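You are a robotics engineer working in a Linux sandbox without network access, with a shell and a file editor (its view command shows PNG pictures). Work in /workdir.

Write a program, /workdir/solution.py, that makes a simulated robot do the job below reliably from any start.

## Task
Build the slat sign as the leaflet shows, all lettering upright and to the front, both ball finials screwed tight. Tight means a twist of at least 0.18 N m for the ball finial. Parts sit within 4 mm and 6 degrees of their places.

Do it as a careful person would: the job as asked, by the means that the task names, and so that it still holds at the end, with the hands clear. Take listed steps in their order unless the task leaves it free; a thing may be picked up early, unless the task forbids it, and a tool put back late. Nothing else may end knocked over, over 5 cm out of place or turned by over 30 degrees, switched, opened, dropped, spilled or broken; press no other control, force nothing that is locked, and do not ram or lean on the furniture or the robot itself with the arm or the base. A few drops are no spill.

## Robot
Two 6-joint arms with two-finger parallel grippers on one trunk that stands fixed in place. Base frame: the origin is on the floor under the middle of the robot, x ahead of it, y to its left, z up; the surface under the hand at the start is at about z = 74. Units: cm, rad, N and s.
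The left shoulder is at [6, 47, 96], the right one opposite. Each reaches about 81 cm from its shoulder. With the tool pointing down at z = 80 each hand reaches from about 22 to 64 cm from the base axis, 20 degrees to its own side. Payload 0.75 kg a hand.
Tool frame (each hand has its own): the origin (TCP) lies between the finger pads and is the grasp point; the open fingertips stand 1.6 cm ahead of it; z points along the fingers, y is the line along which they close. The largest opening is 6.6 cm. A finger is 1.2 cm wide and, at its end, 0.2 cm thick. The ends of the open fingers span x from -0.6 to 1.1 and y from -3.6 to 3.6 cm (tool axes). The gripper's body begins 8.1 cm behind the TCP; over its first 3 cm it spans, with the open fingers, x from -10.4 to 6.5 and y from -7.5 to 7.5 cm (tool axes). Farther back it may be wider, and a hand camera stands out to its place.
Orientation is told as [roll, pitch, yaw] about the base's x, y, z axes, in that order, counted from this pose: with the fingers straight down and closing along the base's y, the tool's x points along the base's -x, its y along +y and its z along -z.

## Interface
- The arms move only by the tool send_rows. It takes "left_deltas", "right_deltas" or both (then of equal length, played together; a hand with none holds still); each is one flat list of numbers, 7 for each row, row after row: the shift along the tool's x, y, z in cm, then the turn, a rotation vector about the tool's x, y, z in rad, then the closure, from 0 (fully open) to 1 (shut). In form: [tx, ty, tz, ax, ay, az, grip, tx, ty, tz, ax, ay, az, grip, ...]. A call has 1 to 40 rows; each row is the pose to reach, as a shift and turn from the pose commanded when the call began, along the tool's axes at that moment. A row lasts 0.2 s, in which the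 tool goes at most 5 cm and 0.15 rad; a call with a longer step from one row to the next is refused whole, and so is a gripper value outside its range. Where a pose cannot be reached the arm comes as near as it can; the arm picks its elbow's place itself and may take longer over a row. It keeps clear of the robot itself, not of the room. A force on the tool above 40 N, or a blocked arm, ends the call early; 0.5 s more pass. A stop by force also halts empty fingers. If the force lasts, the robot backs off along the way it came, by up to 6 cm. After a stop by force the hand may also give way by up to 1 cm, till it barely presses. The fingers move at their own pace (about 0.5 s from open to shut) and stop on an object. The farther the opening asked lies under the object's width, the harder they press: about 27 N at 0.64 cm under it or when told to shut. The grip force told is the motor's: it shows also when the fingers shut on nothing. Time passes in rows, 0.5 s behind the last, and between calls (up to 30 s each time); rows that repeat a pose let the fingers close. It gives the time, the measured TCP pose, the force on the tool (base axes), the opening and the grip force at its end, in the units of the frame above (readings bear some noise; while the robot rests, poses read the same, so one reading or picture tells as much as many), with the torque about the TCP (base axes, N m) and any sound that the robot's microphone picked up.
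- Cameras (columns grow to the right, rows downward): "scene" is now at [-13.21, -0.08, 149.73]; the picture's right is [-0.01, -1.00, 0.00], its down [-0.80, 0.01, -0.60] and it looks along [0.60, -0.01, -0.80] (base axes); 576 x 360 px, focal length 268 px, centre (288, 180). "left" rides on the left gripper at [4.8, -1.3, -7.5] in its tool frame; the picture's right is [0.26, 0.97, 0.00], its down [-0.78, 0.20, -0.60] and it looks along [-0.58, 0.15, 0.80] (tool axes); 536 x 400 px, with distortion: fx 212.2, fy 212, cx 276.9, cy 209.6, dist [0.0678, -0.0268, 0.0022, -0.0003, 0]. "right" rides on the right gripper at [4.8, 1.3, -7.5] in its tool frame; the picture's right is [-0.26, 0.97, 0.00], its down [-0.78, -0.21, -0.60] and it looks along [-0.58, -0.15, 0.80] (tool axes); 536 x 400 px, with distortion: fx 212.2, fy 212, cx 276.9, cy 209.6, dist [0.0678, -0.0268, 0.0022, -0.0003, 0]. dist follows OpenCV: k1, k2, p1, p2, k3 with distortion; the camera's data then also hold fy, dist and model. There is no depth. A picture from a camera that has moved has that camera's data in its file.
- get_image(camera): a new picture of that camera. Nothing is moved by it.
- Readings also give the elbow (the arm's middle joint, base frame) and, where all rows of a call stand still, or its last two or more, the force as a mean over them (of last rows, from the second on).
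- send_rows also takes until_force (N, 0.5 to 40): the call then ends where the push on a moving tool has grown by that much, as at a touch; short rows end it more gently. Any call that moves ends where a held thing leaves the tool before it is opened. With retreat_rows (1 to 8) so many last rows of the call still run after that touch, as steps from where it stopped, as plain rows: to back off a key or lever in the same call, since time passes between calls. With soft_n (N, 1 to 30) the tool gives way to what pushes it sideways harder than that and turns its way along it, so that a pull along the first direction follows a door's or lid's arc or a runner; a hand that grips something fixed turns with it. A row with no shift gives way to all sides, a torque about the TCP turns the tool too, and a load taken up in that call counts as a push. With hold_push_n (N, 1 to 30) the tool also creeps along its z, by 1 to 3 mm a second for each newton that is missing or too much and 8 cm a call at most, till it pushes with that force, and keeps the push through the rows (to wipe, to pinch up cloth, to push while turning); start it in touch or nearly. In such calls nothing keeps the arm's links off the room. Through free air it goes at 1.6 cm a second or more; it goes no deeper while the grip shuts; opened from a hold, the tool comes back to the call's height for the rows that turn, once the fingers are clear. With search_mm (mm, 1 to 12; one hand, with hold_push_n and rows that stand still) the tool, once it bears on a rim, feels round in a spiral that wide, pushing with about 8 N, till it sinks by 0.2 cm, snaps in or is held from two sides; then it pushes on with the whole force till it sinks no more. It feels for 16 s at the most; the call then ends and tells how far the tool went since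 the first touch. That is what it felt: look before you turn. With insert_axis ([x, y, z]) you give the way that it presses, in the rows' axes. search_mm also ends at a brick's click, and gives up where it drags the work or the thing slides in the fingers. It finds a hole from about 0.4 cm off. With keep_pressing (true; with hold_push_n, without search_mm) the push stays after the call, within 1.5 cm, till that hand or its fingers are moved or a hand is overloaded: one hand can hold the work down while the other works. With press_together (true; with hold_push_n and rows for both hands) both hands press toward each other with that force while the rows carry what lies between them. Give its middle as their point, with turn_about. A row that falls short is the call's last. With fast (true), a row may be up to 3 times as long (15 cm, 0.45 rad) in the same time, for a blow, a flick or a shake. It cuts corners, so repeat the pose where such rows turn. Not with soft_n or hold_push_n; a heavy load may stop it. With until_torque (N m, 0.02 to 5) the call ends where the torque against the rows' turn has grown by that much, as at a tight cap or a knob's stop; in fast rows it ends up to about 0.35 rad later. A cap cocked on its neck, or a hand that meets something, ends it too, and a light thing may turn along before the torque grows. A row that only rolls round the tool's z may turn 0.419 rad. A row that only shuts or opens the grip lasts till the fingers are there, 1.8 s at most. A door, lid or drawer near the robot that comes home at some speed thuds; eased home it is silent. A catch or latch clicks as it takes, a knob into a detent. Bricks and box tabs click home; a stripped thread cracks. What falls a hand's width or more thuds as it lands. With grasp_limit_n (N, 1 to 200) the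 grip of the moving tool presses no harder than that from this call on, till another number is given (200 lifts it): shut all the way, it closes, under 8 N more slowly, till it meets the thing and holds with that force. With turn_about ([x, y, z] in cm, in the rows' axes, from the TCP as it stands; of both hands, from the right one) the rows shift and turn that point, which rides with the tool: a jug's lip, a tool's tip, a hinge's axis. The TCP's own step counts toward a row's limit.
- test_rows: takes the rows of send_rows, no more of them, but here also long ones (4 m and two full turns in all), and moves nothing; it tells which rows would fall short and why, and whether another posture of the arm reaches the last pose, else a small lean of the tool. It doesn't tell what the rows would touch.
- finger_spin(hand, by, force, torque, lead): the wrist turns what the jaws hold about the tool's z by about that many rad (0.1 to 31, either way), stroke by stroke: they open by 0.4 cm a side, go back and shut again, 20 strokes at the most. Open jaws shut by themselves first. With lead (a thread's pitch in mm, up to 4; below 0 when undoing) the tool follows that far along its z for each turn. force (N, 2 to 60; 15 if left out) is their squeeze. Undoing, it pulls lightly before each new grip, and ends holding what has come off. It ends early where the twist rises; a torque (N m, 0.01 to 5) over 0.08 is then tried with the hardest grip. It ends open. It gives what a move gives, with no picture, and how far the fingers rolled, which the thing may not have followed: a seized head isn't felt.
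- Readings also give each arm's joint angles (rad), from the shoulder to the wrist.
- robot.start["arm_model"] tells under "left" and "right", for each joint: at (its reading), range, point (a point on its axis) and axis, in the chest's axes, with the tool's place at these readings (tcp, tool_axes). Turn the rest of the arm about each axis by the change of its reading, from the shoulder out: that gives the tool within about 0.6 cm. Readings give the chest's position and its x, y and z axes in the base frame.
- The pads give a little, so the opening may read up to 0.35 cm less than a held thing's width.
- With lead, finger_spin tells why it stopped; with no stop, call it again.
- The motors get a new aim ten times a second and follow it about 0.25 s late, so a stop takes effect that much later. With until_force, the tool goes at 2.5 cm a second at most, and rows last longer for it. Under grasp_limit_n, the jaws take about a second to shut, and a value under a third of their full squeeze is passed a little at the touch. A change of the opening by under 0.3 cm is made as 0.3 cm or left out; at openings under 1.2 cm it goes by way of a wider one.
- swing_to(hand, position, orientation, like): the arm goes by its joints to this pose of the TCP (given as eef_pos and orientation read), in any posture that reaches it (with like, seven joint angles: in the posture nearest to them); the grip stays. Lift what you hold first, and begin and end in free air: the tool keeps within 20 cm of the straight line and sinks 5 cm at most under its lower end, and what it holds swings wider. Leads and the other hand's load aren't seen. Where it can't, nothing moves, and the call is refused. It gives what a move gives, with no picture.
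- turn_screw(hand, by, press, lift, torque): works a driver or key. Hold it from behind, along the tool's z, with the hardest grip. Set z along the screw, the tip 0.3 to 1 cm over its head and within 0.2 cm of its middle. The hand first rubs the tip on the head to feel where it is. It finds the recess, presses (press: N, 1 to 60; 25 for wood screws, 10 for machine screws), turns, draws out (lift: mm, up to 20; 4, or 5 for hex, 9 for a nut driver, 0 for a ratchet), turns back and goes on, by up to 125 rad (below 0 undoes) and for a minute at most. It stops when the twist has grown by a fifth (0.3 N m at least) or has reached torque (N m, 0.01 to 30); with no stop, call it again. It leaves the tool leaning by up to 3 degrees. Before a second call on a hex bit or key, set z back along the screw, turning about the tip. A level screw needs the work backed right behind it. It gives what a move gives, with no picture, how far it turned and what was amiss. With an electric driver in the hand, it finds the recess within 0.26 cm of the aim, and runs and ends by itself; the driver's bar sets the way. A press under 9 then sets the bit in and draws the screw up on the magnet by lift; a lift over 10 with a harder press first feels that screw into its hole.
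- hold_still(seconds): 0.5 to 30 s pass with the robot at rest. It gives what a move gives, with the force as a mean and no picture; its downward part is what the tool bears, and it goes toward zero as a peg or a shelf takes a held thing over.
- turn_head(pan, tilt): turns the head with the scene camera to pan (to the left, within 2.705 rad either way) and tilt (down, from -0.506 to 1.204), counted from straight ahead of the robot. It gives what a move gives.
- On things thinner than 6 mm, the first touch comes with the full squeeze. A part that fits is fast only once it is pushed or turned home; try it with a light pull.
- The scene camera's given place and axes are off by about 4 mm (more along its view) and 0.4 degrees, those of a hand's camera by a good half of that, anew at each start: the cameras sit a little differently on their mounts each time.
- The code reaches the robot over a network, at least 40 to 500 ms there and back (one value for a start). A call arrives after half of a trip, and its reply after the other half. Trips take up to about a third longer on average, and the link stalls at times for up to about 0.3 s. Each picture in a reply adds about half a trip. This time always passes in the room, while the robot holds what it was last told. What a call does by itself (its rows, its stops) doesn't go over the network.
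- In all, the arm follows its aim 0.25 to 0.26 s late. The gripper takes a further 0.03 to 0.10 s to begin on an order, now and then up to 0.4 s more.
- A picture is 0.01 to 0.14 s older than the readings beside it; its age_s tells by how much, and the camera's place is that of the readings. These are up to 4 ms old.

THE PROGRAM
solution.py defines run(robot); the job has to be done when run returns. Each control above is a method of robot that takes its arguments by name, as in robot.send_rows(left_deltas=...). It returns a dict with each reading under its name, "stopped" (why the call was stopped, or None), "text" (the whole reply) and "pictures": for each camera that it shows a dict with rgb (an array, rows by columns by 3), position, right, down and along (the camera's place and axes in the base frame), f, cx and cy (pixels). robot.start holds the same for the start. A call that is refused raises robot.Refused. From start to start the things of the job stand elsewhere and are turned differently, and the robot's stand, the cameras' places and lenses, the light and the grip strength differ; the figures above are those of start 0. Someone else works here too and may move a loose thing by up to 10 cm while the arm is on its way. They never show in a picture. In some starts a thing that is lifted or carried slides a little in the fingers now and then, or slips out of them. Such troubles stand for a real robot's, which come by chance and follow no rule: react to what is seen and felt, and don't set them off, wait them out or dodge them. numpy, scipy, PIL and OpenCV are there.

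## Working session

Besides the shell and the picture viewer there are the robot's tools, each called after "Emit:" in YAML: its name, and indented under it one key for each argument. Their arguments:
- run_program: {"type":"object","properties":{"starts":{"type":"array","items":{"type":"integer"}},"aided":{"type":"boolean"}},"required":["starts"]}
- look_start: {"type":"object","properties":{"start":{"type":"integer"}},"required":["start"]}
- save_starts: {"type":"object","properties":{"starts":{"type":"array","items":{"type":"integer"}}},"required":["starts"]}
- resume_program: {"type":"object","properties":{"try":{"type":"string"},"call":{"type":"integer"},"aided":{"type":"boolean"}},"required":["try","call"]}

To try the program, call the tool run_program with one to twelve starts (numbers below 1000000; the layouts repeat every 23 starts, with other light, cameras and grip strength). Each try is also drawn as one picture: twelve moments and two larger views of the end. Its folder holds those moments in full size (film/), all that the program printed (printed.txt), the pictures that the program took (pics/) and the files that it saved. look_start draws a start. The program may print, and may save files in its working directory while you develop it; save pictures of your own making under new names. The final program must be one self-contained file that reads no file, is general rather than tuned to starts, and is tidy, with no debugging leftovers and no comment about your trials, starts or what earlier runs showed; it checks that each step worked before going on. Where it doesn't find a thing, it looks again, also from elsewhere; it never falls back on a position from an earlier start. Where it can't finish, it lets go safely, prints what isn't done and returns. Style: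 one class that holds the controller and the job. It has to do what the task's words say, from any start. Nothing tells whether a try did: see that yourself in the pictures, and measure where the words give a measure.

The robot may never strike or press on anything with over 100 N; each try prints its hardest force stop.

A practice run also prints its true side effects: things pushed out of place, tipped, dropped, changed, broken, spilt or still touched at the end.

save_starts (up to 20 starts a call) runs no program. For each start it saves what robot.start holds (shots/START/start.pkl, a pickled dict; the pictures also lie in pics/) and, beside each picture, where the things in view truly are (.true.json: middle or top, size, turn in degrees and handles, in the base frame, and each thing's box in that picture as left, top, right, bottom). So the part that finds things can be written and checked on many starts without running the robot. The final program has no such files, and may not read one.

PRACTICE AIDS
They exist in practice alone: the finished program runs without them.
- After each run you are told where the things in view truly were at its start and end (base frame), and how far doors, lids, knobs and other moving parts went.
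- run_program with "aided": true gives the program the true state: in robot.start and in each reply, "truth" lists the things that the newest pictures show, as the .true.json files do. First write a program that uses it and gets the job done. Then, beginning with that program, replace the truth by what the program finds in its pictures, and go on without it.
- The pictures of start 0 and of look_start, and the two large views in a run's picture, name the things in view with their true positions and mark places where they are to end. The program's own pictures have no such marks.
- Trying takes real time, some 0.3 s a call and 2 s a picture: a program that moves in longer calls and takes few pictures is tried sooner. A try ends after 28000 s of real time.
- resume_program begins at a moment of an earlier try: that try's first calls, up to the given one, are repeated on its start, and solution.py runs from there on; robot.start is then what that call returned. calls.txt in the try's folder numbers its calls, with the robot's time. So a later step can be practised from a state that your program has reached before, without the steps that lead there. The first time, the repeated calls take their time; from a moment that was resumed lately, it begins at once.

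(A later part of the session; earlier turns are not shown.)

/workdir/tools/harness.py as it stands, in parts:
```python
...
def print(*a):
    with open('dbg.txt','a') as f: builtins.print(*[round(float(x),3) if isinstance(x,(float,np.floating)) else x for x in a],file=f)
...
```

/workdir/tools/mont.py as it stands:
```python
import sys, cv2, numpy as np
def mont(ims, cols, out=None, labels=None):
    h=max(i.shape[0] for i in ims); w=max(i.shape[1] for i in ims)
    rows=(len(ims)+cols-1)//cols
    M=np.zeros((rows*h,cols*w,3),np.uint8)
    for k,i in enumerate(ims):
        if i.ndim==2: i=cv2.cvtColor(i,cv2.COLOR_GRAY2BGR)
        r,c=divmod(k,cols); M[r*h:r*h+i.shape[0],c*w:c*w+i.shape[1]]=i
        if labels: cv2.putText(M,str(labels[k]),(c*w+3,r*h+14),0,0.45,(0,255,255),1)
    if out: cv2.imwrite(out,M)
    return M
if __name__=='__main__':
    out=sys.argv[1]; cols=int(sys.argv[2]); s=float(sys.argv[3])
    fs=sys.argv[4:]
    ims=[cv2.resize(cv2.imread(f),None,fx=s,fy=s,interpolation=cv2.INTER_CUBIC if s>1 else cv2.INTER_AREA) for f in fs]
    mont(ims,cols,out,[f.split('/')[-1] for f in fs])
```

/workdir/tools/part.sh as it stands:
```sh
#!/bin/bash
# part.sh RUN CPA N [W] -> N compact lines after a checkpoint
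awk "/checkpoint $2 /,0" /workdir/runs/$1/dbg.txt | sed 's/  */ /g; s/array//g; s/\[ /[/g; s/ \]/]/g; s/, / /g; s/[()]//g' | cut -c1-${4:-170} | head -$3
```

Emit:
run_program:
  starts: [92,93,94,97,98,100,103,105,106,107,111,112]

```text
start 92: the program ran to its end; ended at 3487 s after 1771 calls; force stops 0; side effects: none; picture: runs/048_start92/film.png
truly, at the start (base frame, cm): sign foot middle [63.0, -7.1, 75.8], turned -77.0 degrees; grooved post middle [66.1, 19.7, 86.5], turned -79.0 degrees; grooved post middle [67.6, 11.8, 86.5], turned 101.0 degrees; spacer strip middle [37.9, -31.7, 75.6], turned -87.0 degrees; green slat middle [46.9, 15.4, 75.9], turned -80.0 degrees; spacer strip middle [41.8, -31.4, 75.6], turned -87.0 degrees; blue slat middle [35.1, 13.4, 75.9], turned -80.0 degrees; spacer strip middle [45.7, -31.2, 75.6], turned -87.0 degrees; white slat middle [50.8, 16.0, 75.9], turned -80.0 degrees; spacer strip middle [49.6, -31.0, 75.6], turned -87.0 degrees; yellow slat middle [39.0, 14.0, 75.9], turned -80.0 degrees; spacer strip middle [53.5, -30.8, 75.6], turned -87.0 degrees; red slat middle [42.9, 14.7, 75.9], turned -80.0 degrees; cross rail middle [50.2, -6.5, 74.7], turned -99.0 degrees; red star middle [64.1, -33.4, 77.3], turned -77.0 degrees; white star middle [65.6, -40.2, 77.3], turned -77.0 degrees
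truly, at the end (base frame, cm): sign foot middle [28.7, -2.0, 75.8], turned -87.0 degrees; grooved post middle [28.3, 6.9, 86.9], turned -88.0 degrees; grooved post middle [29.2, -10.9, 86.9], turned 92.0 degrees; spacer strip middle [28.8, -1.9, 92.7], turned -87.0 degrees; green slat middle [28.8, -2.0, 79.8], turned -87.0 degrees; spacer strip middle [28.8, -2.0, 89.0], turned -87.0 degrees; blue slat middle [28.8, -2.0, 83.5], turned -87.0 degrees; spacer strip middle [28.8, -2.1, 85.3], turned -87.0 degrees; white slat middle [28.8, -2.0, 87.2], turned -87.0 degrees; spacer strip middle [28.8, -2.0, 78.0], turned -87.0 degrees; yellow slat middle [28.8, -2.0, 90.9], turned -87.0 degrees; spacer strip middle [28.8, -2.0, 81.7], turned 93.0 degrees; red slat middle [28.8, -1.9, 94.6], turned -87.0 degrees; cross rail middle [28.9, -2.1, 97.1], turned -87.0 degrees; red star middle [28.7, 2.7, 99.2], turned -87.0 degrees; white star middle [28.9, -2.2, 99.2], turned -87.0 degrees
built 18

start 93: the program ran to its end; ended at 2908 s after 1594 calls; force stops 0; side effects: none; picture: runs/048_start93/film.png
truly, at the start (base frame, cm): sign foot middle [61.6, -6.3, 75.8], turned 67.0 degrees; grooved post middle [65.9, 20.2, 86.5], turned -71.0 degrees; grooved post middle [68.4, 12.6, 86.5], turned 109.0 degrees; spacer strip middle [43.0, -34.2, 75.6], turned -104.0 degrees; green slat middle [47.8, 17.4, 75.9], turned -80.0 degrees; spacer strip middle [46.8, -35.1, 75.6], turned -104.0 degrees; blue slat middle [36.0, 15.4, 75.9], turned -80.0 degrees; spacer strip middle [50.6, -36.1, 75.6], turned -104.0 degrees; white slat middle [51.8, 18.1, 75.9], turned -80.0 degrees; spacer strip middle [54.4, -37.0, 75.6], turned -104.0 degrees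; yellow slat middle [39.9, 16.1, 75.9], turned -80.0 degrees; spacer strip middle [58.2, -38.0, 75.6], turned -104.0 degrees; red slat middle [43.9, 16.7, 75.9], turned -80.0 degrees; cross rail middle [24.6, -18.7, 74.7], turned 102.0 degrees; red star middle [65.3, -31.0, 77.3], turned -90.0 degrees; white star middle [65.4, -38.0, 77.3], turned -90.0 degrees
truly, at the end (base frame, cm): sign foot middle [28.6, -1.4, 75.8], turned -85.0 degrees; grooved post middle [27.8, 7.5, 86.9], turned -86.0 degrees; grooved post middle [29.5, -10.4, 86.9], turned 95.0 degrees; spacer strip middle [28.6, -1.4, 92.7], turned -84.0 degrees; green slat middle [28.6, -1.4, 79.8], turned -85.0 degrees; spacer strip middle [28.6, -1.4, 85.4], turned 95.0 degrees; blue slat middle [28.6, -1.4, 83.5], turned -85.0 degrees; spacer strip middle [28.6, -1.5, 81.7], turned -85.0 degrees; white slat middle [28.6, -1.4, 87.2], turned -85.0 degrees; spacer strip middle [28.6, -1.4, 89.0], turned -85.0 degrees; yellow slat middle [28.6, -1.4, 90.9], turned -85.0 degrees; spacer strip middle [28.6, -1.4, 78.0], turned -84.0 degrees; red slat middle [28.6, -1.4, 94.6], turned -85.0 degrees; cross rail middle [28.6, -1.5, 97.1], turned 96.0 degrees; red star middle [28.1, 3.3, 99.2], turned -84.0 degrees; white star middle [28.6, -1.5, 99.2], turned -84.0 degrees
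built 18

start 94: the program ran to its end; ended at 2749 s after 1334 calls; force stops 0; side effects: none; picture: runs/048_start94/film.png
truly, at the start (base frame, cm): sign foot middle [58.1, -3.7, 75.8], turned -160.0 degrees; grooved post middle [65.8, 17.6, 86.5], turned -70.0 degrees; grooved post middle [68.5, 10.0, 86.5], turned 110.0 degrees; spacer strip middle [35.5, -27.2, 75.6], turned -86.0 degrees; green slat middle [52.3, 16.7, 75.9], turned -99.0 degrees; spacer strip middle [39.3, -27.0, 75.6], turned -86.0 degrees; blue slat middle [40.5, 18.7, 75.9], turned -99.0 degrees; spacer strip middle [43.2, -26.7, 75.6], turned -86.0 degrees; white slat middle [56.3, 16.1, 75.9], turned -99.0 degrees; spacer strip middle [47.1, -26.4, 75.6], turned -86.0 degrees; yellow slat middle [44.4, 18.0, 75.9], turned -99.0 degrees; spacer strip middle [51.0, -26.2, 75.6], turned -86.0 degrees; red slat middle [48.4, 17.4, 75.9], turned -99.0 degrees; cross rail middle [29.0, -7.5, 74.7], turned -96.0 degrees; red star middle [65.1, -29.9, 77.3], turned -105.0 degrees; white star middle [63.2, -36.6, 77.3], turned -105.0 degrees
truly, at the end (base frame, cm): sign foot middle [31.4, 0.1, 75.8], turned -94.0 degrees; grooved post middle [32.1, 9.0, 86.9], turned -95.0 degrees; grooved post middle [30.9, -8.8, 86.9], turned 86.0 degrees; spacer strip middle [31.5, 0.1, 78.0], turned -94.0 degrees; green slat middle [31.5, 0.1, 79.8], turned -94.0 degrees; spacer strip middle [31.5, 0.2, 92.7], turned -94.0 degrees; blue slat middle [31.5, 0.1, 83.5], turned -94.0 degrees; spacer strip middle [31.5, 0.2, 81.7], turned -94.0 degrees; white slat middle [31.5, 0.0, 87.2], turned -94.0 degrees; spacer strip middle [31.5, 0.0, 89.0], turned -94.0 degrees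; yellow slat middle [31.5, 0.2, 90.9], turned -94.0 degrees; spacer strip middle [31.5, 0.1, 85.3], turned -94.0 degrees; red slat middle [31.5, 0.1, 94.6], turned -94.0 degrees; cross rail middle [31.4, 0.0, 97.1], turned -94.0 degrees; red star middle [65.1, -29.9, 77.3], turned -105.0 degrees; white star middle [63.2, -36.6, 77.3], turned -105.0 degrees
built 14

start 97: the program ran to its end; ended at 2879 s after 1310 calls; force stops 32, the hardest at 51 N; side effects: slat finial0 is still touched; picture: runs/048_start97/film.png
truly, at the start (base frame, cm): sign foot middle [57.4, 3.1, 75.8], turned -116.0 degrees; grooved post middle [76.0, 30.0, 86.5], turned -111.0 degrees; grooved post middle [73.2, 22.5, 86.5], turned 69.0 degrees; spacer strip middle [42.2, -17.0, 75.6], turned -118.0 degrees; green slat middle [48.2, 26.7, 75.9], turned -80.0 degrees; spacer strip middle [45.7, -18.8, 75.6], turned -118.0 degrees; blue slat middle [36.4, 24.6, 75.9], turned -80.0 degrees; spacer strip middle [49.1, -20.6, 75.6], turned -118.0 degrees; white slat middle [52.2, 27.4, 75.9], turned -80.0 degrees; spacer strip middle [52.6, -22.5, 75.6], turned -118.0 degrees; yellow slat middle [40.3, 25.3, 75.9], turned -80.0 degrees; spacer strip middle [56.1, -24.3, 75.6], turned -118.0 degrees; red slat middle [44.3, 26.0, 75.9], turned -80.0 degrees; cross rail middle [30.7, -4.0, 74.7], turned 89.0 degrees; red star middle [64.1, -21.7, 77.3], turned -89.0 degrees; white star middle [64.2, -28.7, 77.3], turned -89.0 degrees
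truly, at the end (base frame, cm): sign foot middle [31.7, -0.7, 75.8], turned -96.0 degrees; grooved post middle [50.2, 20.4, 76.6], turned 99.0 degrees; grooved post middle [30.8, -9.5, 86.9], turned 83.0 degrees; spacer strip middle [33.4, 13.1, 77.2], turned -90.0 degrees; green slat middle [34.3, -0.3, 78.4], turned -114.0 degrees; spacer strip middle [41.8, -4.4, 74.4], turned -139.0 degrees; blue slat middle [45.4, -5.1, 76.2], turned -147.0 degrees; spacer strip middle [42.1, 1.0, 76.3], turned -104.0 degrees; white slat middle [44.8, -1.5, 75.2], turned -141.0 degrees; spacer strip middle [41.0, -7.6, 76.4], turned -152.0 degrees; yellow slat middle [33.3, 0.0, 79.5], turned -138.0 degrees; spacer strip middle [32.4, 0.0, 78.1], turned -101.0 degrees; red slat middle [23.5, 14.4, 75.4], turned -135.0 degrees; cross rail middle [37.2, 25.5, 75.7], turned 26.0 degrees; red star middle [64.1, -21.7, 77.3], turned -89.0 degrees; white star middle [64.2, -28.7, 77.3], turned -89.0 degrees
built 13

start 98: the program ran to its end; ended at 3058 s after 1710 calls; force stops 1, the hardest at 40 N; side effects: none; picture: runs/048_start98/film.png
truly, at the start (base frame, cm): sign foot middle [63.4, -12.2, 75.8], turned 85.0 degrees; grooved post middle [66.0, 15.9, 86.5], turned -74.0 degrees; grooved post middle [68.1, 8.2, 86.5], turned 106.0 degrees; spacer strip middle [40.7, -38.9, 75.6], turned -97.0 degrees; green slat middle [48.1, 12.2, 75.9], turned -91.0 degrees; spacer strip middle [44.6, -39.3, 75.6], turned -97.0 degrees; blue slat middle [36.1, 12.3, 75.9], turned -91.0 degrees; spacer strip middle [48.5, -39.8, 75.6], turned -97.0 degrees; white slat middle [52.1, 12.1, 75.9], turned -91.0 degrees; spacer strip middle [52.4, -40.2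, 75.6], turned -97.0 degrees; yellow slat middle [40.1, 12.3, 75.9], turned -91.0 degrees; spacer strip middle [56.2, -40.7, 75.6], turned -97.0 degrees; red slat middle [44.1, 12.2, 75.9], turned -91.0 degrees; cross rail middle [43.7, -22.5, 74.7], turned -14.0 degrees; red star middle [64.1, -38.8, 77.3], turned -91.0 degrees; white star middle [64.0, -45.8, 77.3], turned -91.0 degrees
truly, at the end (base frame, cm): sign foot middle [26.2, -2.0, 75.8], turned -88.0 degrees; grooved post middle [25.9, 7.0, 86.9], turned -89.0 degrees; grooved post middle [26.6, -10.9, 86.9], turned 91.0 degrees; spacer strip middle [26.2, -1.9, 92.7], turned -88.0 degrees; green slat middle [26.2, -1.9, 79.8], turned -88.0 degrees; spacer strip middle [26.2, -2.0, 81.7], turned -88.0 degrees; blue slat middle [26.3, -1.9, 83.5], turned -88.0 degrees; spacer strip middle [26.3, -1.9, 85.4], turned -88.0 degrees; white slat middle [26.2, -1.9, 87.2], turned -87.0 degrees; spacer strip middle [26.2, -2.0, 89.0], turned -88.0 degrees; yellow slat middle [26.2, -1.9, 90.9], turned -88.0 degrees; spacer strip middle [26.2, -2.0, 78.0], turned -88.0 degrees; red slat middle [26.2, -1.9, 94.6], turned -88.0 degrees; cross rail middle [26.3, -2.0, 97.1], turned -88.0 degrees; red star middle [26.2, 2.9, 99.2], turned -88.0 degrees; white star middle [26.4, -1.9, 99.2], turned -88.0 degrees
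built 18

start 100: the program ran to its end; ended at 878 s after 398 calls; force stops 0; side effects: none; picture: runs/048_start100/film.png
truly, at the start (base frame, cm): sign foot middle [59.5, -10.4, 75.8], turned -104.0 degrees; grooved post middle [66.6, 16.1, 86.5], turned -87.0 degrees; grooved post middle [67.0, 8.1, 86.5], turned 93.0 degrees; spacer strip middle [36.4, -34.0, 75.6], turned -95.0 degrees; green slat middle [52.5, 12.4, 75.9], turned -90.0 degrees; spacer strip middle [40.3, -34.4, 75.6], turned -95.0 degrees; blue slat middle [40.5, 12.5, 75.9], turned -90.0 degrees; spacer strip middle [44.2, -34.7, 75.6], turned -95.0 degrees; white slat middle [56.5, 12.4, 75.9], turned -90.0 degrees; spacer strip middle [48.1, -35.1, 75.6], turned -95.0 degrees; yellow slat middle [44.5, 12.5, 75.9], turned -90.0 degrees; spacer strip middle [51.9, -35.4, 75.6], turned -95.0 degrees; red slat middle [48.5, 12.4, 75.9], turned -90.0 degrees; cross rail middle [23.4, 9.7, 74.7], turned -89.0 degrees; red star middle [60.5, -40.3, 77.3], turned -108.0 degrees; white star middle [58.4, -47.0, 77.3], turned -108.0 degrees
truly, at the end (base frame, cm): sign foot middle [30.4, -0.2, 75.8], turned -97.0 degrees; grooved post middle [31.5, 8.6, 86.9], turned -98.0 degrees; grooved post middle [29.4, -9.0, 86.9], turned 83.0 degrees; spacer strip middle [30.4, -0.1, 78.0], turned -97.0 degrees; green slat middle [51.3, 11.4, 75.7], turned -90.0 degrees; spacer strip middle [40.3, -34.4, 75.6], turned -95.0 degrees; blue slat middle [40.3, 12.5, 75.9], turned -91.0 degrees; spacer strip middle [44.2, -34.7, 75.6], turned -95.0 degrees; white slat middle [56.3, 12.4, 75.9], turned -91.0 degrees; spacer strip middle [48.1, -35.1, 75.6], turned -95.0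 degrees; yellow slat middle [44.3, 12.5, 75.9], turned -91.0 degrees; spacer strip middle [51.9, -35.4, 75.6], turned -95.0 degrees; red slat middle [48.3, 12.4, 75.9], turned -91.0 degrees; cross rail middle [28.2, 34.1, 74.7], turned 90.0 degrees; red star middle [60.5, -40.3, 77.3], turned -108.0 degrees; white star middle [58.4, -47.0, 77.3], turned -108.0 degrees
built 3

start 103: the program ran to its end; ended at 3423 s after 1656 calls; force stops 0; side effects: none; picture: runs/048_start103/film.png
truly, at the start (base frame, cm): sign foot middle [59.4, -12.1, 75.8], turned -85.0 degrees; grooved post middle [65.8, 18.7, 86.5], turned -67.0 degrees; grooved post middle [68.9, 11.3, 86.5], turned 113.0 degrees; spacer strip middle [40.8, -36.0, 75.6], turned -86.0 degrees; green slat middle [50.5, 12.3, 75.9], turned -77.0 degrees; spacer strip middle [44.7, -35.7, 75.6], turned -86.0 degrees; blue slat middle [38.8, 9.7, 75.9], turned -77.0 degrees; spacer strip middle [48.6, -35.5, 75.6], turned -86.0 degrees; white slat middle [54.4, 13.2, 75.9], turned -77.0 degrees; spacer strip middle [52.5, -35.2, 75.6], turned -86.0 degrees; yellow slat middle [42.7, 10.5, 75.9], turned -77.0 degrees; spacer strip middle [56.3, -35.0, 75.6], turned -86.0 degrees; red slat middle [46.6, 11.4, 75.9], turned -77.0 degrees; cross rail middle [26.6, 8.1, 74.7], turned 108.0 degrees; red star middle [63.6, -36.3, 77.3], turned -84.0 degrees; white star middle [64.4, -43.2, 77.3], turned -84.0 degrees
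truly, at the end (base frame, cm): sign foot middle [29.2, -0.9, 75.8], turned -87.0 degrees; grooved post middle [28.7, 8.0, 86.9], turned -88.0 degrees; grooved post middle [29.7, -9.7, 86.9], turned 92.0 degrees; spacer strip middle [29.2, -0.8, 92.7], turned -86.0 degrees; green slat middle [29.2, -0.8, 79.8], turned -86.0 degrees; spacer strip middle [29.2, -0.8, 78.0], turned -87.0 degrees; blue slat middle [29.2, -0.9, 83.5], turned -86.0 degrees; spacer strip middle [29.2, -0.9, 85.3], turned -87.0 degrees; white slat middle [29.2, -0.9, 87.2], turned -87.0 degrees; spacer strip middle [29.2, -0.9, 81.7], turned -87.0 degrees; yellow slat middle [29.2, -0.8, 90.9], turned -86.0 degrees; spacer strip middle [29.2, -0.9, 89.0], turned -86.0 degrees; red slat middle [29.2, -0.8, 94.6], turned -86.0 degrees; cross rail middle [29.3, -1.0, 97.1], turned 94.0 degrees; red star middle [29.0, 3.8, 99.2], turned -86.0 degrees; white star middle [29.3, -1.0, 99.2], turned -86.0 degrees
built 18

start 105: the program ran to its end; ended at 2971 s after 1623 calls; force stops 0; side effects: none; picture: runs/048_start105/film.png
truly, at the start (base frame, cm): sign foot middle [26.1, 3.8, 75.8], turned -104.0 degrees; grooved post middle [70.2, 18.6, 86.5], turned -113.0 degrees; grooved post middle [67.0, 11.3, 86.5], turned 67.0 degrees; spacer strip middle [42.5, -28.6, 75.6], turned -108.0 degrees; green slat middle [51.0, 12.8, 75.9], turned -86.0 degrees; spacer strip middle [46.2, -29.8, 75.6], turned -108.0 degrees; blue slat middle [39.0, 12.0, 75.9], turned -86.0 degrees; spacer strip middle [49.9, -31.0, 75.6], turned -108.0 degrees; white slat middle [55.0, 13.1, 75.9], turned -86.0 degrees; spacer strip middle [53.7, -32.2, 75.6], turned -108.0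 degrees; yellow slat middle [43.0, 12.2, 75.9], turned -86.0 degrees; spacer strip middle [57.4, -33.4, 75.6], turned -108.0 degrees; red slat middle [47.0, 12.5, 75.9], turned -86.0 degrees; cross rail middle [55.5, -10.2, 74.7], turned 89.0 degrees; red star middle [64.0, -28.9, 77.3], turned -89.0 degrees; white star middle [64.1, -35.9, 77.3], turned -89.0 degrees
truly, at the end (base frame, cm): sign foot middle [27.9, 1.1, 75.8], turned -93.0 degrees; grooved post middle [28.4, 10.0, 86.9], turned -94.0 degrees; grooved post middle [27.5, -7.8, 86.9], turned 86.0 degrees; spacer strip middle [28.0, 1.1, 92.7], turned -93.0 degrees; green slat middle [27.9, 1.1, 79.8], turned -93.0 degrees; spacer strip middle [28.0, 1.1, 85.3], turned -93.0 degrees; blue slat middle [28.0, 1.1, 83.5], turned -93.0 degrees; spacer strip middle [27.9, 1.1, 81.7], turned -93.0 degrees; white slat middle [28.0, 1.1, 87.2], turned -93.0 degrees; spacer strip middle [28.0, 1.1, 89.0], turned -93.0 degrees; yellow slat middle [28.0, 1.1, 90.9], turned -93.0 degrees; spacer strip middle [28.0, 1.1, 78.0], turned -93.0 degrees; red slat middle [28.0, 1.1, 94.6], turned -93.0 degrees; cross rail middle [28.0, 1.2, 97.1], turned 87.0 degrees; red star middle [28.2, 5.9, 99.2], turned -93.0 degrees; white star middle [28.0, 1.1, 99.2], turned -93.0 degrees
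built 18

start 106: the program ran to its end; ended at 3270 s after 1422 calls; force stops 1, the hardest at 44 N; side effects: none; picture: runs/048_start106/film.png
truly, at the start (base frame, cm): sign foot middle [54.0, 2.1, 75.8], turned -100.0 degrees; grooved post middle [66.4, 26.4, 86.5], turned -54.0 degrees; grooved post middle [71.1, 20.0, 86.5], turned 126.0 degrees; spacer strip middle [41.7, -21.6, 75.6], turned -89.0 degrees; green slat middle [53.1, 27.5, 75.9], turned -86.0 degrees; spacer strip middle [45.6, -21.5, 75.6], turned -89.0 degrees; blue slat middle [41.1, 26.7, 75.9], turned -86.0 degrees; spacer strip middle [49.5, -21.4, 75.6], turned -89.0 degrees; white slat middle [57.1, 27.8, 75.9], turned -86.0 degrees; spacer strip middle [53.4, -21.3, 75.6], turned -89.0 degrees; yellow slat middle [45.1, 27.0, 75.9], turned -86.0 degrees; spacer strip middle [57.3, -21.2, 75.6], turned -89.0 degrees; red slat middle [49.1, 27.3, 75.9], turned -86.0 degrees; cross rail middle [26.4, 0.3, 74.7], turned -84.0 degrees; red star middle [63.5, -24.9, 77.3], turned -91.0 degrees; white star middle [63.4, -31.8, 77.3], turned -91.0 degrees
truly, at the end (base frame, cm): sign foot middle [32.5, 1.9, 75.8], turned -84.0 degrees; grooved post middle [31.6, 10.7, 86.9], turned -84.0 degrees; grooved post middle [33.5, -7.0, 86.9], turned 96.0 degrees; spacer strip middle [32.6, 1.9, 81.7], turned -84.0 degrees; green slat middle [32.6, 1.9, 79.8], turned -84.0 degrees; spacer strip middle [32.5, 1.9, 92.7], turned -84.0 degrees; blue slat middle [32.6, 1.8, 83.5], turned -84.0 degrees; spacer strip middle [32.6, 1.8, 85.3], turned 96.0 degrees; white slat middle [32.5, 1.9, 87.2], turned -84.0 degrees; spacer strip middle [32.5, 1.9, 78.0],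 turned -84.0 degrees; yellow slat middle [32.5, 1.9, 90.9], turned -84.0 degrees; spacer strip middle [32.5, 1.9, 89.0], turned -84.0 degrees; red slat middle [32.6, 1.9, 94.6], turned -84.0 degrees; cross rail middle [32.5, 1.9, 97.1], turned 96.0 degrees; red star middle [63.5, -24.9, 77.3], turned -91.0 degrees; white star middle [63.4, -31.8, 77.3], turned -91.0 degrees
built 13

start 107: the program ran to its end; ended at 3248 s after 1521 calls; force stops 0; side effects: none; picture: runs/048_start107/film.png
truly, at the start (base frame, cm): sign foot middle [55.9, -6.5, 75.8], turned -102.0 degrees; grooved post middle [68.7, 19.5, 86.5], turned -108.0 degrees; grooved post middle [66.2, 11.9, 86.5], turned 72.0 degrees; spacer strip middle [35.8, -30.5, 75.6], turned -108.0 degrees; green slat middle [48.1, 18.4, 75.9], turned -94.0 degrees; spacer strip middle [39.5, -31.7, 75.6], turned -108.0 degrees; blue slat middle [36.1, 19.2, 75.9], turned -94.0 degrees; spacer strip middle [43.2, -32.8, 75.6], turned -108.0 degrees; white slat middle [52.1, 18.1, 75.9], turned -94.0 degrees; spacer strip middle [46.9, -34.0, 75.6], turned -108.0 degrees; yellow slat middle [40.1, 18.9, 75.9], turned -94.0 degrees; spacer strip middle [50.6, -35.2, 75.6], turned -108.0 degrees; red slat middle [44.1, 18.6, 75.9], turned -94.0 degrees; cross rail middle [33.7, 5.6, 74.7], turned -7.0 degrees; red star middle [63.8, -31.7, 77.3], turned -90.0 degrees; white star middle [63.8, -38.7, 77.3], turned -90.0 degrees
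truly, at the end (base frame, cm): sign foot middle [30.0, -2.5, 75.8], turned -91.0 degrees; grooved post middle [30.2, 6.5, 86.9], turned -91.0 degrees; grooved post middle [30.0, -11.4, 86.9], turned 88.0 degrees; spacer strip middle [30.1, -2.4, 92.7], turned -91.0 degrees; green slat middle [30.1, -2.4, 79.8], turned -91.0 degrees; spacer strip middle [30.1, -2.4, 78.0], turned -91.0 degrees; blue slat middle [30.1, -2.4, 83.5], turned -91.0 degrees; spacer strip middle [30.1, -2.4, 89.0], turned -91.0 degrees; white slat middle [30.1, -2.4, 87.2], turned -91.0 degrees; spacer strip middle [30.1, -2.4, 81.7], turned -90.0 degrees; yellow slat middle [30.1, -2.4, 90.9], turned -91.0 degrees; spacer strip middle [30.1, -2.4, 85.3], turned -91.0 degrees; red slat middle [30.1, -2.4, 94.6], turned -91.0 degrees; cross rail middle [30.1, -2.4, 97.1], turned -91.0 degrees; red star middle [30.2, 2.4, 99.2], turned -92.0 degrees; white star middle [30.1, -2.4, 99.2], turned -91.0 degrees
built 18

start 111: the program ran to its end; ended at 2299 s after 937 calls; force stops 0; side effects: none; picture: runs/048_start111/film.png
truly, at the start (base frame, cm): sign foot middle [60.8, -7.4, 75.8], turned -114.0 degrees; grooved post middle [72.7, 20.0, 86.5], turned -91.0 degrees; grooved post middle [72.5, 12.0, 86.5], turned 89.0 degrees; spacer strip middle [39.2, -34.2, 75.6], turned -91.0 degrees; green slat middle [42.3, 11.9, 75.9], turned -79.0 degrees; spacer strip middle [43.1, -34.2, 75.6], turned -91.0 degrees; blue slat middle [30.5, 9.6, 75.9], turned -79.0 degrees; spacer strip middle [47.0, -34.3, 75.6], turned -91.0 degrees; white slat middle [46.3, 12.7, 75.9], turned -79.0 degrees; spacer strip middle [50.9, -34.4, 75.6], turned -91.0 degrees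; yellow slat middle [34.5, 10.4, 75.9], turned -79.0 degrees; spacer strip middle [54.8, -34.5, 75.6], turned -91.0 degrees; red slat middle [38.4, 11.2, 75.9], turned -79.0 degrees; cross rail middle [35.1, -18.3, 74.7], turned 10.0 degrees; red star middle [64.5, -31.1, 77.3], turned -93.0 degrees; white star middle [64.1, -38.1, 77.3], turned -93.0 degrees
truly, at the end (base frame, cm): sign foot middle [24.5, -2.4, 75.8], turned -84.0 degrees; grooved post middle [23.6, 6.5, 86.9], turned -84.0 degrees; grooved post middle [25.5, -11.2, 86.9], turned 96.0 degrees; spacer strip middle [24.6, -2.4, 92.7], turned -84.0 degrees; green slat middle [24.5, -2.4, 79.8], turned -84.0 degrees; spacer strip middle [24.6, -2.3, 89.0], turned -84.0 degrees; blue slat middle [24.5, -2.3, 83.5], turned -84.0 degrees; spacer strip middle [24.6, -2.5, 85.3], turned -84.0 degrees; white slat middle [24.6, -2.3, 87.2], turned -84.0 degrees; spacer strip middle [24.6, -2.4, 81.7], turned -84.0 degrees; yellow slat middle [24.6, -2.4, 90.9], turned -84.0 degrees; spacer strip middle [24.6, -2.4, 78.0], turned -84.0 degrees; red slat middle [24.5, -2.2, 94.6], turned -84.0 degrees; cross rail middle [21.8, -36.7, 74.7], turned -94.0 degrees; red star middle [64.5, -31.1, 77.3], turned -93.0 degrees; white star middle [64.1, -38.1, 77.3], turned -93.0 degrees
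built 12

start 112: the program ran to its end; ended at 3018 s after 1615 calls; force stops 0; side effects: none; picture: runs/048_start112/film.png
truly, at the start (base frame, cm): sign foot middle [57.6, -7.2, 75.8], turned -101.0 degrees; grooved post middle [70.1, 22.6, 86.5], turned -60.0 degrees; grooved post middle [74.2, 15.7, 86.5], turned 120.0 degrees; spacer strip middle [30.1, -24.0, 75.6], turned -96.0 degrees; green slat middle [53.0, 16.4, 75.9], turned -95.0 degrees; spacer strip middle [33.9, -24.5, 75.6], turned -96.0 degrees; blue slat middle [41.0, 17.5, 75.9], turned -95.0 degrees; spacer strip middle [37.8, -24.9, 75.6], turned -96.0 degrees; white slat middle [57.0, 16.1, 75.9], turned -95.0 degrees; spacer strip middle [41.7, -25.3, 75.6], turned -96.0 degrees; yellow slat middle [45.0, 17.1, 75.9], turned -95.0 degrees; spacer strip middle [45.6, -25.8, 75.6], turned -96.0 degrees; red slat middle [49.0, 16.8, 75.9], turned -95.0 degrees; cross rail middle [28.5, -2.8, 74.7], turned 56.0 degrees; red star middle [61.3, -30.0, 77.3], turned -88.0 degrees; white star middle [61.6, -36.9, 77.3], turned -88.0 degrees
truly, at the end (base frame, cm): sign foot middle [30.6, -0.7, 75.8], turned -91.0 degrees; grooved post middle [30.7, 8.3, 86.9], turned -92.0 degrees; grooved post middle [30.5, -9.6, 86.9], turned 88.0 degrees; spacer strip middle [30.6, -0.6, 92.7], turned -91.0 degrees; green slat middle [30.6, -0.6, 79.8], turned -91.0 degrees; spacer strip middle [30.6, -0.6, 89.0], turned -91.0 degrees; blue slat middle [30.6, -0.6, 83.5], turned -91.0 degrees; spacer strip middle [30.6, -0.6, 81.7], turned -91.0 degrees; white slat middle [30.6, -0.6, 87.2], turned -91.0 degrees; spacer strip middle [30.6, -0.7, 78.0], turned -91.0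 degrees; yellow slat middle [30.6, -0.7, 90.9], turned -91.0 degrees; spacer strip middle [30.6, -0.6, 85.4], turned -91.0 degrees; red slat middle [30.6, -0.6, 94.6], turned -91.0 degrees; cross rail middle [30.6, -0.7, 97.1], turned 89.0 degrees; red star middle [30.7, 4.1, 99.2], turned -90.0 degrees; white star middle [30.6, -0.7, 99.2], turned -91.0 degrees
built 18
```

```bash
cd /workdir; for s in 92 93 94 97 98 100 103 105 106 107 111 112; do echo "== $s"; grep "TROUBLE\|not finished\|On leaving\|Error" runs/048_start$s/dbg.txt | cut -c1-150 | head -12; done
```

```text
== 92
== 93
== 94
# 1296 TROUBLE a finial is not tight
# 1304 TROUBLE no hand can take the finial to its place
# 1311 TROUBLE no hand can take the finial to its place
# 1318 TROUBLE no hand can take the finial to its place
# 1325 TROUBLE no hand can take the finial to its place
# 1332 TROUBLE no hand can take the finial to its place
    raise RuntimeError(trouble)
RuntimeError: no hand can take the finial to its place
The sign is not finished: no hand can take the finial to its place. Still to be done: finial, blue star, red star, white star.
== 97
# 1072 TROUBLE the finial and its place do not show
# 1115 TROUBLE the finial and its place do not show
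# 1175 TROUBLE the finial and its place do not show
# 1214 TROUBLE the finial and its place do not show
# 1261 TROUBLE the finial and its place do not show
# 1304 TROUBLE the finial and its place do not show
    raise RuntimeError(trouble)
RuntimeError: the finial and its place do not show
The sign is not finished: the finial and its place do not show. Still to be done: finial, finial, blue star, red star, white star.
On leaving the work: there is no place to put a part down.
== 98
# 32 TROUBLE the cross rail is not where it was
== 100
# 343 TROUBLE the green slat slipped out
# 366 TROUBLE the green slat slipped out
# 375 TROUBLE no hand can take the green slat to its place
# 382 TROUBLE no hand can take the green slat to its place
# 389 TROUBLE no hand can take the green slat to its place
# 396 TROUBLE no hand can take the green slat to its place
    raise RuntimeError(trouble)
RuntimeError: no hand can take the green slat to its place
The sign is not finished: no hand can take the green slat to its place. Still to be done: cross rail, blue slat, yellow slat, red slat, green slat, wh
== 103
# 1438 TROUBLE there is no way to place the red star
== 105
== 106
# 268 TROUBLE the post is not in its place
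# 750 TROUBLE the fingers missed the spacer
# 762 TROUBLE the spacer is not where it was
# 954 TROUBLE the spacer is not where it was
# 979 TROUBLE the fingers missed the spacer
# 1247 TROUBLE the fingers missed the post
# 1275 TROUBLE the fingers missed the finial
# 1317 TROUBLE a move is out of reach
# 1335 TROUBLE a part lay askew in the hand
# 1399 TROUBLE a move is out of reach
# 1419 TROUBLE a part lay askew in the hand
    raise RuntimeError(trouble)
== 107
== 111
# 911 TROUBLE the cross rail is not where it was
# 916 TROUBLE no hand can take the cross rail to its place
# 921 TROUBLE no hand can take the cross rail to its place
# 926 TROUBLE no hand can take the cross rail to its place
# 931 TROUBLE no hand can take the cross rail to its place
# 936 TROUBLE no hand can take the cross rail to its place
    raise RuntimeError(trouble)
RuntimeError: no hand can take the cross rail to its place
The sign is not finished: no hand can take the cross rail to its place. Still to be done: cross rail, finial, finial, blue star, red star, white star.
== 112
```

```bash
cd /workdir; tools/part.sh 048_start97 13 75 170 | grep -v "path\|vantage"
```

```text
== checkpoint 13 call 849 cpu 142
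plan finial left [-0.15 0. 0.75 0. 3.14 0.] 0.0
# 854 near finial 11 0 [0.57] [26]
# 857 near finial 4.5 0 [0.78] [29]
take finial left short [0.04 -0.05 -0.05] width 2.62 32.6
# 865 held 2.56 [0.11 0.01 0.1 -0.06 0.01 0.] 1 [0.74] [39]
# 868 seen 3 [[0.18 0.08 4.25]] [0.62 0.54 0.84] 2 [0.67 0.65 0.67] [34 14 75]
 suspect ['grasp'] [28 90 106] [0.51 0.85 0.79] [0.72 0.85 0.8] [[-0.02 0.  -0.06 0.03 -0.06 -0.]]
# 873 seen 3 [[0.52 0.03 4.34]] [0.71 0.58 0.49] 2 [0.71 0.85 0.79] [28 90 106]
 suspect ['grasp'] [38 11 85] [0.57 0.63 0.74] [0.69 0.63 0.73] [[-0.02 0.  0.01 -0.03 0.06 0.]]
# 876 seen 3 [[-0.18 0.07 0.6]] [0.64 0.54 0.61] 1 [0.68 0.63 0.74] [40 11 86]
# 878 seen 3 [[-0.14 0.05 0.55]] [0.57 0.5 0.46] 2 [0.71 0.83 0.73] [37 84 100]
# 883 seen 3 [[-0.02 0.02 0.6]] [0.63 0.46 0.52] 0 [0.66 0.65 0.65] [39 11 82]
# 885 seen 3 [[0.02 0.03 0.65]] [0.59 0.49 0.44] 1 [0.72 0.82 0.74] [40 83 99]
# 890 seen 3 [[0.07 0.12 0.89]] [0.49 0.37 0.37] 1 [0.82 0.82 0.89] [41 107 192]
# 895 seen 3 [[-0.01 0.02 0.6]] [0.6 0.42 0.4] 0 [0.61 0.68 0.64] [39 11 82]
# 897 seen 3 [[-0.0 0.02 0.62]] [0.56 0.4 0.36] 1 [0.76 0.81 0.88] [41 102 194]
 suspect ['hand' 'hand' 'foot'] [39 97 189] [0.85 0.76 0.57] [0.87 0.73 0.79] [[-0.03 0.  -0.15 -0.  -0.  -0.] [0.1  0.01 -0.04 0.  0.  -0.] [-0.02 -0.02 0.  0.  -0.  -0.
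# 900 seen 3 [[0.01 -0.06 0.11]] [0.89 0.72 0.62] 4 [0.86 0.73 0.79] [38 95 191]
in 1 [0.19]
 suspect ['hand' 'hand' 'foot'] [30 68 170] [0.75 0.59 0.16] [0.77 0.52 0.61] [[0.08 -0.07 0.7  0.  -0.  0.] [-0.61 0.08 0.04 0.01 -0.02 -0.01] [-0.03 0.15 -0.  -0.  0.  
# 906 seen 3 [[0.17 -0.83 0.28]] [0.45 1.3 0.51] 6 [0.77 0.47 0.69] [30 94 179]
# 911 seen 2 [[-0.02 -0.13 0.73]] [0.71 0.75 0.62] 13 [0.67 0.2  0.42] [39 11 80]
 suspect ['hand' 'hand' 'foot'] [26 103 183] [0.63 0.49 0.13] [0.41 0.27 0.64] [[0.04 -0.22 0.6  -0.  0.  -0.] [-0.47 -0.08 -0.17 -0.01 0.  -0.03] [0.04 0.57 0.  -0.  0. 
# 913 seen 1 [[-0.02 -0.98 0.75]] [1.24 4.7 8.78] 4 [0.4  0.26 0.66] [27 101 183]
 suspect ['hand' 'hand' 'foot'] [38 102 114] [0.79 0.66 0.26] [0.76 0.57 0.58] [[-0.12 0.05 0.93 -0.  -0.01 0.] [-0.77 0.1  0.42 -0.  -0.02 -0.01] [-0.18 0.34 -0.  -0.  -
# 916 seen 3 [[0.09 -0.25 0.22]] [1.3 1.08 1.16] 7 [0.75 0.57 0.72] [38 101 113]
 suspect ['grasp'] [36 10 81] [0.64 0.17 0.42] [0.75 0.18 0.42] [[-0.03 0.01 -0.01 0.03 0.03 -0.]]
# 924 seen 2 [[0.06 -0.11 0.73]] [0.85 0.75 0.64] 1 [0.72 0.17 0.42] [39 10 80]
 suspect ['grasp'] [37 107 120] [0.73 0.41 0.21] [0.85 0.42 0.2] [[0.02 0.  0.04 -0.  -0.05 -0.]]
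 suspect ['hand' 'hand' 'foot'] [38 106 119] [0.84 0.4 0.2] [0.87 0.5 0.71] [[0.05 -0.02 0.36 0.  -0.  -0.] [-0.27 -0.04 0.01 0.  -0.01 -0.01] [-0.03 0.13 -0.  -0.  -0.  
# 926 seen 3 [[0.19 -0.37 0.32]] [0.99 0.79 0.64] 3 [0.86 0.5  0.74] [38 105 116]
# 931 seen 1 [[-0.02 0.03 0.64]] [1.17 1.07 0.8] 3 [0.62 0.19 0.41] [36 11 88]
 suspect ['grasp'] [38 109 121] [0.36 0.46 0.14] [0.81 0.46 0.12] [[0.01 0.  0.31 0.05 -0.08 0.]]
 suspect ['hand' 'hand' 'foot'] [40 107 119] [0.83 0.48 0.16] [0.82 0.53 0.65] [[-0.  -0.06 0.15 0.  -0.  0.] [-0.16 -0.05 0.07 -0.  -0.  -0.01] [0.04 0.07 -0.  -0.  0.  
# 933 seen 3 [[0.12 -0.25 0.22]] [1.18 0.96 0.73] 4 [0.83 0.53 0.67] [40 106 117]
# 938 seen 2 [[0.02 -0.01 0.72]] [1.01 0.84 0.64] 4 [0.63 0.16 0.44] [30 9 102]
 suspect ['grasp'] [35 112 119] [0.44 0.43 0.1] [0.77 0.44 0.11] [[0.01 -0.  0.3  0.06 -0.07 -0.]]
 suspect ['hand' 'hand' 'foot'] [38 107 117] [0.79 0.42 0.11] [0.83 0.51 0.75] [[-0.06 -0.13 0.11 0.  -0.  0.] [-0.1  -0.09 0.04 -0.01 -0.01 -0.01] [0.  0.18 0.  0.  0.  
# 940 seen 3 [[0.23 -0.37 0.38]] [1.2 1.08 0.7] 4 [0.81 0.51 0.75] [37 106 115]
# 950 seen 1 [[0.02 -0.03 1.18]] [1.38 1.36 0.9] 9 [0.67 0.18 0.18] [26 8 113]
 suspect ['grasp'] [35 114 121] [0.24 0.44 0.19] [0.72 0.45 0.2] [[0.09 -0.  0.48 0.06 -0.01 -0.]]
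 suspect ['hand' 'hand' 'foot'] [37 112 117] [0.72 0.44 0.2] [0.7 0.42 0.6] [[-0.05 -0.09 0.12 0.  -0.  0.] [-0.23 0.13 0.08 0.01 -0.01 -0.01] [-0.13 -0.14 -0.  0.  0.  -
# 952 seen 3 [[0.24 -0.47 0.52]] [1.35 1.21 1.05] 4 [0.7  0.47 0.58] [40 108 117]
 suspect ['grasp'] [47 149 140] [0.33 0.37 0.26] [0.82 0.33 0.26] [[-0.19 -0.  -1.71 -0.01 0.03 -0.]]
 suspect ['hand' 'hand' 'foot'] [33 135 138] [0.84 0.32 0.26] [0.81 0.7 0.22] [[-0.08 0.09 -0.02 -0.  0.  -0.] [0.24 -0.09 -0.18 0.  -0.01 0.02] [-0.43 -0.17 -0.  -0.  -0
# 956 seen 2 [[0.91 0.51 2.26]] [2.4 1.79 1.9] 5 [0.84 0.75 0.21] [34 144 140]
 suspect ['grasp'] [33 16 122] [0.33 0.32 0.24] [0.59 0.29 0.24] [[-0.33 -0.  0.37 0.07 0.09 -0.]]
# 966 seen 1 [[-0.05 -0.04 1.54]] [3.06 1.9 1.46] 7 [0.64 0.25 0.22] [39 16 120]
 suspect ['hand' 'hand' 'foot'] [44 133 120] [0.65 0.6 0.33] [0.74 0.76 0.28] [[-0.1  -0.07 0.28 0.  -0.  0.] [0.04 -0.41 -0.15 -0.  0.  0.] [-0.49 -0.26 0.  0.  -0.  0.0
# 968 seen 2 [[0.24 0.1 1.56]] [2.41 1.48 1.46] 3 [0.73 0.76 0.28] [38 139 101]
# 976 send_rows STOPPED stopped in row 5 left hand: the force on the tool passed its limit at 40 N the readings are from after the stop; the commanded pose is now the mea
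 suspect ['grasp'] [38 34 113] [0.56 0.4 0.15] [0.7 0.45 0.14] [[-0.04 -0.  -0.01 -0.  0.06 0.]]
# 978 seen 1 [[0.22 -0.04 1.97]] [2.55 1.7 1.23] 3 [0.68 0.41 0.13] [39 33 120]
 suspect ['hand' 'hand' 'foot'] [39 143 93] [0.63 0.7 0.26] [0.73 0.75 0.27] [[0.12 -0.04 -0.02 0.  -0.  -0.] [0.08 -0.08 -0.15 -0.01 -0.  0.] [0.05 0.02 -0.  -0.  -0.  0
# 980 seen 2 [[0.07 0.02 1.96]] [2.47 1.47 1.12] 3 [0.72 0.76 0.27] [39 127 94]
# 987 send_rows STOPPED stopped in row 5 left hand: the force on the tool passed its limit at 40 N the readings are from after the stop; the commanded pose is now the mea
# 990 seen 1 [[0.07 -0.25 2.17]] [2.49 1.74 1.07] 2 [0.58 0.3  0.15] [39 59 107]
# 992 seen 2 [[0.07 -0.08 2.08]] [2.36 1.4 0.95] 13 [0.69 0.71 0.22] [39 138 73]
# 994 send_rows STOPPED stopped in row 3 left hand: the force on the tool passed its limit at 40 N the readings are from after the stop; the commanded pose is now the mea
# 995 send_rows STOPPED stopped in row 3 left hand: the force on the tool passed its limit at 42 N the readings are from after the stop; the commanded pose is now the mea
# 996 send_rows STOPPED stopped in row 3 left hand: the force on the tool passed its limit at 42 N the readings are from after the stop; the commanded pose is now the mea
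# 998 send_rows STOPPED stopped in row 4 left hand: the force on the tool passed its limit at 41 N the readings are from after the stop; the commanded pose is now the mea
# 1000 send_rows STOPPED stopped in row 4 left hand: the force on the tool passed its limit at 42 N the readings are from after the stop; the commanded pose is now the me
 suspect ['grasp'] [38 71 104] [0.36 0.3 0.12] [0.61 0.3 0.11] [[-0.07 -0.  0.04 0.02 0.06 -0.]]
# 1002 seen 1 [[0.12 -0.01 2.41]] [2.53 1.78 1.07] 3 [0.6  0.3  0.11] [43 65 104]
# 1004 seen 2 [[0.12 0.06 2.34]] [2.38 1.45 0.86] 11 [0.62 0.75 0.26] [39 146 119]
 suspect ['hand' 'hand' 'foot'] [41 112 71] [0.78 0.12 0.25] [0.85 0.77 0.16] [[-0.14 -0.15 0.22 -0.  -0.  -0.] [-0.03 -0.21 0.28 -0.01 0.  -0.02] [0.06 0.19 -0.  -0.  -0
```

```bash
cd /workdir; python - <<'EOF'
import glob,re
for run in sorted(glob.glob('runs/04[5-8]_*')):
    part=None; out=[]; last=''
    for l in open(run+'/dbg.txt'):
        if l.startswith('plan'): part=l.split()[1]; out.append('|') if part=='finial' else 0
        if part!='finial': continue
        if l.startswith('   path'): last=l
        if l.startswith('in '):
            m=re.match(r'\s+path \[(.*?)\] \[(.*?)\]',last); s=[float(x) for x in m[1].split()]; f=[float(x) for x in m[2].split(',')]
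            out.append(f"in{l.split('[')[1].strip(' ]\n')}(s{-s[2]:.2f},f{f[2]:.0f})")
        if l.startswith('home'): out.append('H'+l.split()[-1].strip(']'))
        if 'TROUBLE' in l: out.append('T')
    print(run[5:],' '.join(out)[:250])
EOF
R=runs/048_start97; python tools/mont.py tmp/m.png 3 0.6 $R/v0897.jpg $R/v0900.jpg $R/v0906.jpg $R/v0916.jpg $R/v0956.jpg $R/v0980.jpg
```

```text
045_start1 | | in0.01(s0.56,f8) in0.33(s0.21,f4) H0.04 | in0.02(s0.41,f10) T T in-0.07(s0.63,f8) in0.08(s0.60,f8) in-0.07(s0.57,f12) in0.09(s0.60,f8) in0.12(s0.38,f5) H-0.14
045_start10 | | | in0.33(s0.16,f6) H0.01 | in-0.01(s0.57,f6) in0.11(s0.54,f6) in-0.(s0.55,f4) in0.08(s0.56,f6) in-0.01(s0.53,f7) in0.02(s0.51,f9) in0.05(s0.53,f4) in-0.03(s0.58,f4) in0.09(s0.54,f5) T in0.1(s0.45,f1) in0.11(s0.52,f8) in0.03(s0.56,f7) in0.01(s0.52
045_start12 | | | in0.44(s0.12,f4) H-0.13 | in0.15(s0.48,f11) H0.23 T T T T T T
045_start16 | | | in0.06(s0.48,f7) in0.31(s0.19,f4) H-0.02 | in0.01(s0.49,f6) in-0.03(s0.49,f6) T T in0.(s0.51,f6) T in-0.07(s0.52,f5) in-0.04(s0.37,f4) T T in0.02(s0.54,f5) in0.02(s0.51,f9) T
045_start17 | | | in0.36(s0.22,f6) H0.0 | T T in-0.03(s0.55,f9) T T T T
045_start18 | | | in0.36(s0.16,f4) H-0.02 | in0.07(s0.51,f5) in0.05(s0.53,f6) in0.03(s0.43,f10) in0.02(s0.55,f8) in0.06(s0.51,f7) in-0.15(s0.57,f7) in0.17(s0.48,f4) H0.11
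045_start19 | | | in0.01(s0.57,f11) in-0.01(s0.55,f8) in-0.(s0.53,f7) in0.01(s0.54,f8) in0.33(s0.23,f5) H0.03 | in0.01(s0.53,f8) in0.(s0.53,f8) in0.06(s0.50,f11) in0.05(s0.50,f7) in0.06(s0.53,f7) in0.05(s0.52,f10) in0.38(s0.21,f2) H0.03
045_start20 | | T T T | in0.3(s0.25,f5) H0.07 | in0.35(s0.25,f8) H0.08
045_start21 | | | in0.1(s0.51,f4) in0.04(s0.49,f7) in0.09(s0.50,f6) in0.06(s0.51,f10) in0.14(s0.49,f8) H0.22 T | T T | in0.07(s0.72,f5) T T T
045_start22 | |
045_start7 | | | in0.28(s0.20,f6) H0.06 | T | in-0.06(s0.55,f9) T T in0.12(s0.54,f9) in-0.05(s0.42,f5) T in0.(s0.52,f8) T T
045_start9 | | | in-0.05(s0.54,f5) in-0.04(s0.59,f4) in-0.02(s0.56,f5) in-0.03(s0.62,f7) in0.03(s0.56,f5) in-0.07(s0.58,f5) in0.25(s0.27,f2) H-0.01 | in0.39(s0.19,f9) H0.04
046_start16 | | | in-0.13(s0.69,f8) T in-0.07(s0.60,f10) in-0.03(s0.54,f4) in-0.04(s0.57,f7) in0.22(s0.34,f4) H0.06 | in0.36(s0.18,f6) H0.04
046_start17 | | | in-0.01(s0.56,f7) in0.35(s0.23,f5) H0.03 | in0.38(s0.18,f6) H0.02
046_start22 | | | in0.39(s0.15,f4) H-0.02 | in0.38(s0.18,f6) H-0.01
046_start7 | | | in0.32(s0.15,f4) H0.02 | in0.35(s0.19,f8) H-0.01
046_start72 | | | in0.34(s0.20,f7) H0.02 | in0.35(s0.19,f6) H0.01
046_start73 | | | in0.37(s0.16,f6) H-0.03 | in-0.01(s0.57,f5) in0.01(s0.56,f12) in0.08(s0.54,f8) in-0.14(s0.65,f7) in-0.19(s0.56,f7) in0.43(s0.16,f3) H0.01
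046_start74 | | | in0.4(s0.10,f5) H-0.02 | in0.41(s0.16,f6) H-0.04
046_start79 | | | in0.37(s0.10,f6) H-0.06 | in-0.04(s0.61,f6) in-0.(s0.57,f10) in-0.09(s0.69,f9) in0.(s0.59,f7) in-0.04(s0.60,f7) T in0.(s0.57,f7) in0.02(s0.57,f7) in0.06(s0.55,f6) in0.22(s0.27,f6) H0.08
046_start81 | | | in0.39(s0.11,f5) H-0.02 | in0.39(s0.16,f3) H-0.01
046_start87 | | | in0.37(s0.21,f7) H-0.02 | in0.39(s0.11,f6) H-0.03
047_start73 | in0.38(s0.18,f6) H-0.05
048_start100 |
048_start103 | | | in0.36(s0.19,f4) H-0.04 | in0.31(s0.25,f6) H0.02
048_start105 | | | in0.34(s0.13,f9) H-0.1 | in0.37(s0.18,f4) H-0.05
048_start106 | | | in0.35(s0.15,f4) H-0.02 T | T | T T | T T
048_start107 | | | in0.33(s0.20,f6) H0.03 | in0.36(s0.19,f2) H-0.01
048_start111 | |
048_start112 | | | in0.29(s0.19,f3) H-0.03 | in0.33(s0.21,f6) H0.01
048_start92 | | | in-0.02(s0.55,f9) in0.34(s0.19,f5) H-0.12 | in0.34(s0.17,f2) H-0.03
048_start93 | | in0.3(s0.25,f5) H0.01 | in0.28(s0.24,f4) H0.03
048_start94 | | | in-0.06(s0.57,f8) in0.3(s0.21,f5) H-0.05 | in0.36(s0.15,f6) H-0.04 T T T T T T
048_start97 | | | in0.19(s0.20,f4) in-2.08(s2.62,f38) in-3.37(s3.91,f1) T T T T T T
048_start98 | | | in0.35(s0.19,f6) H-0.06 | in0.09(s0.41,f9) in0.31(s0.21,f4) H-0.0
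```

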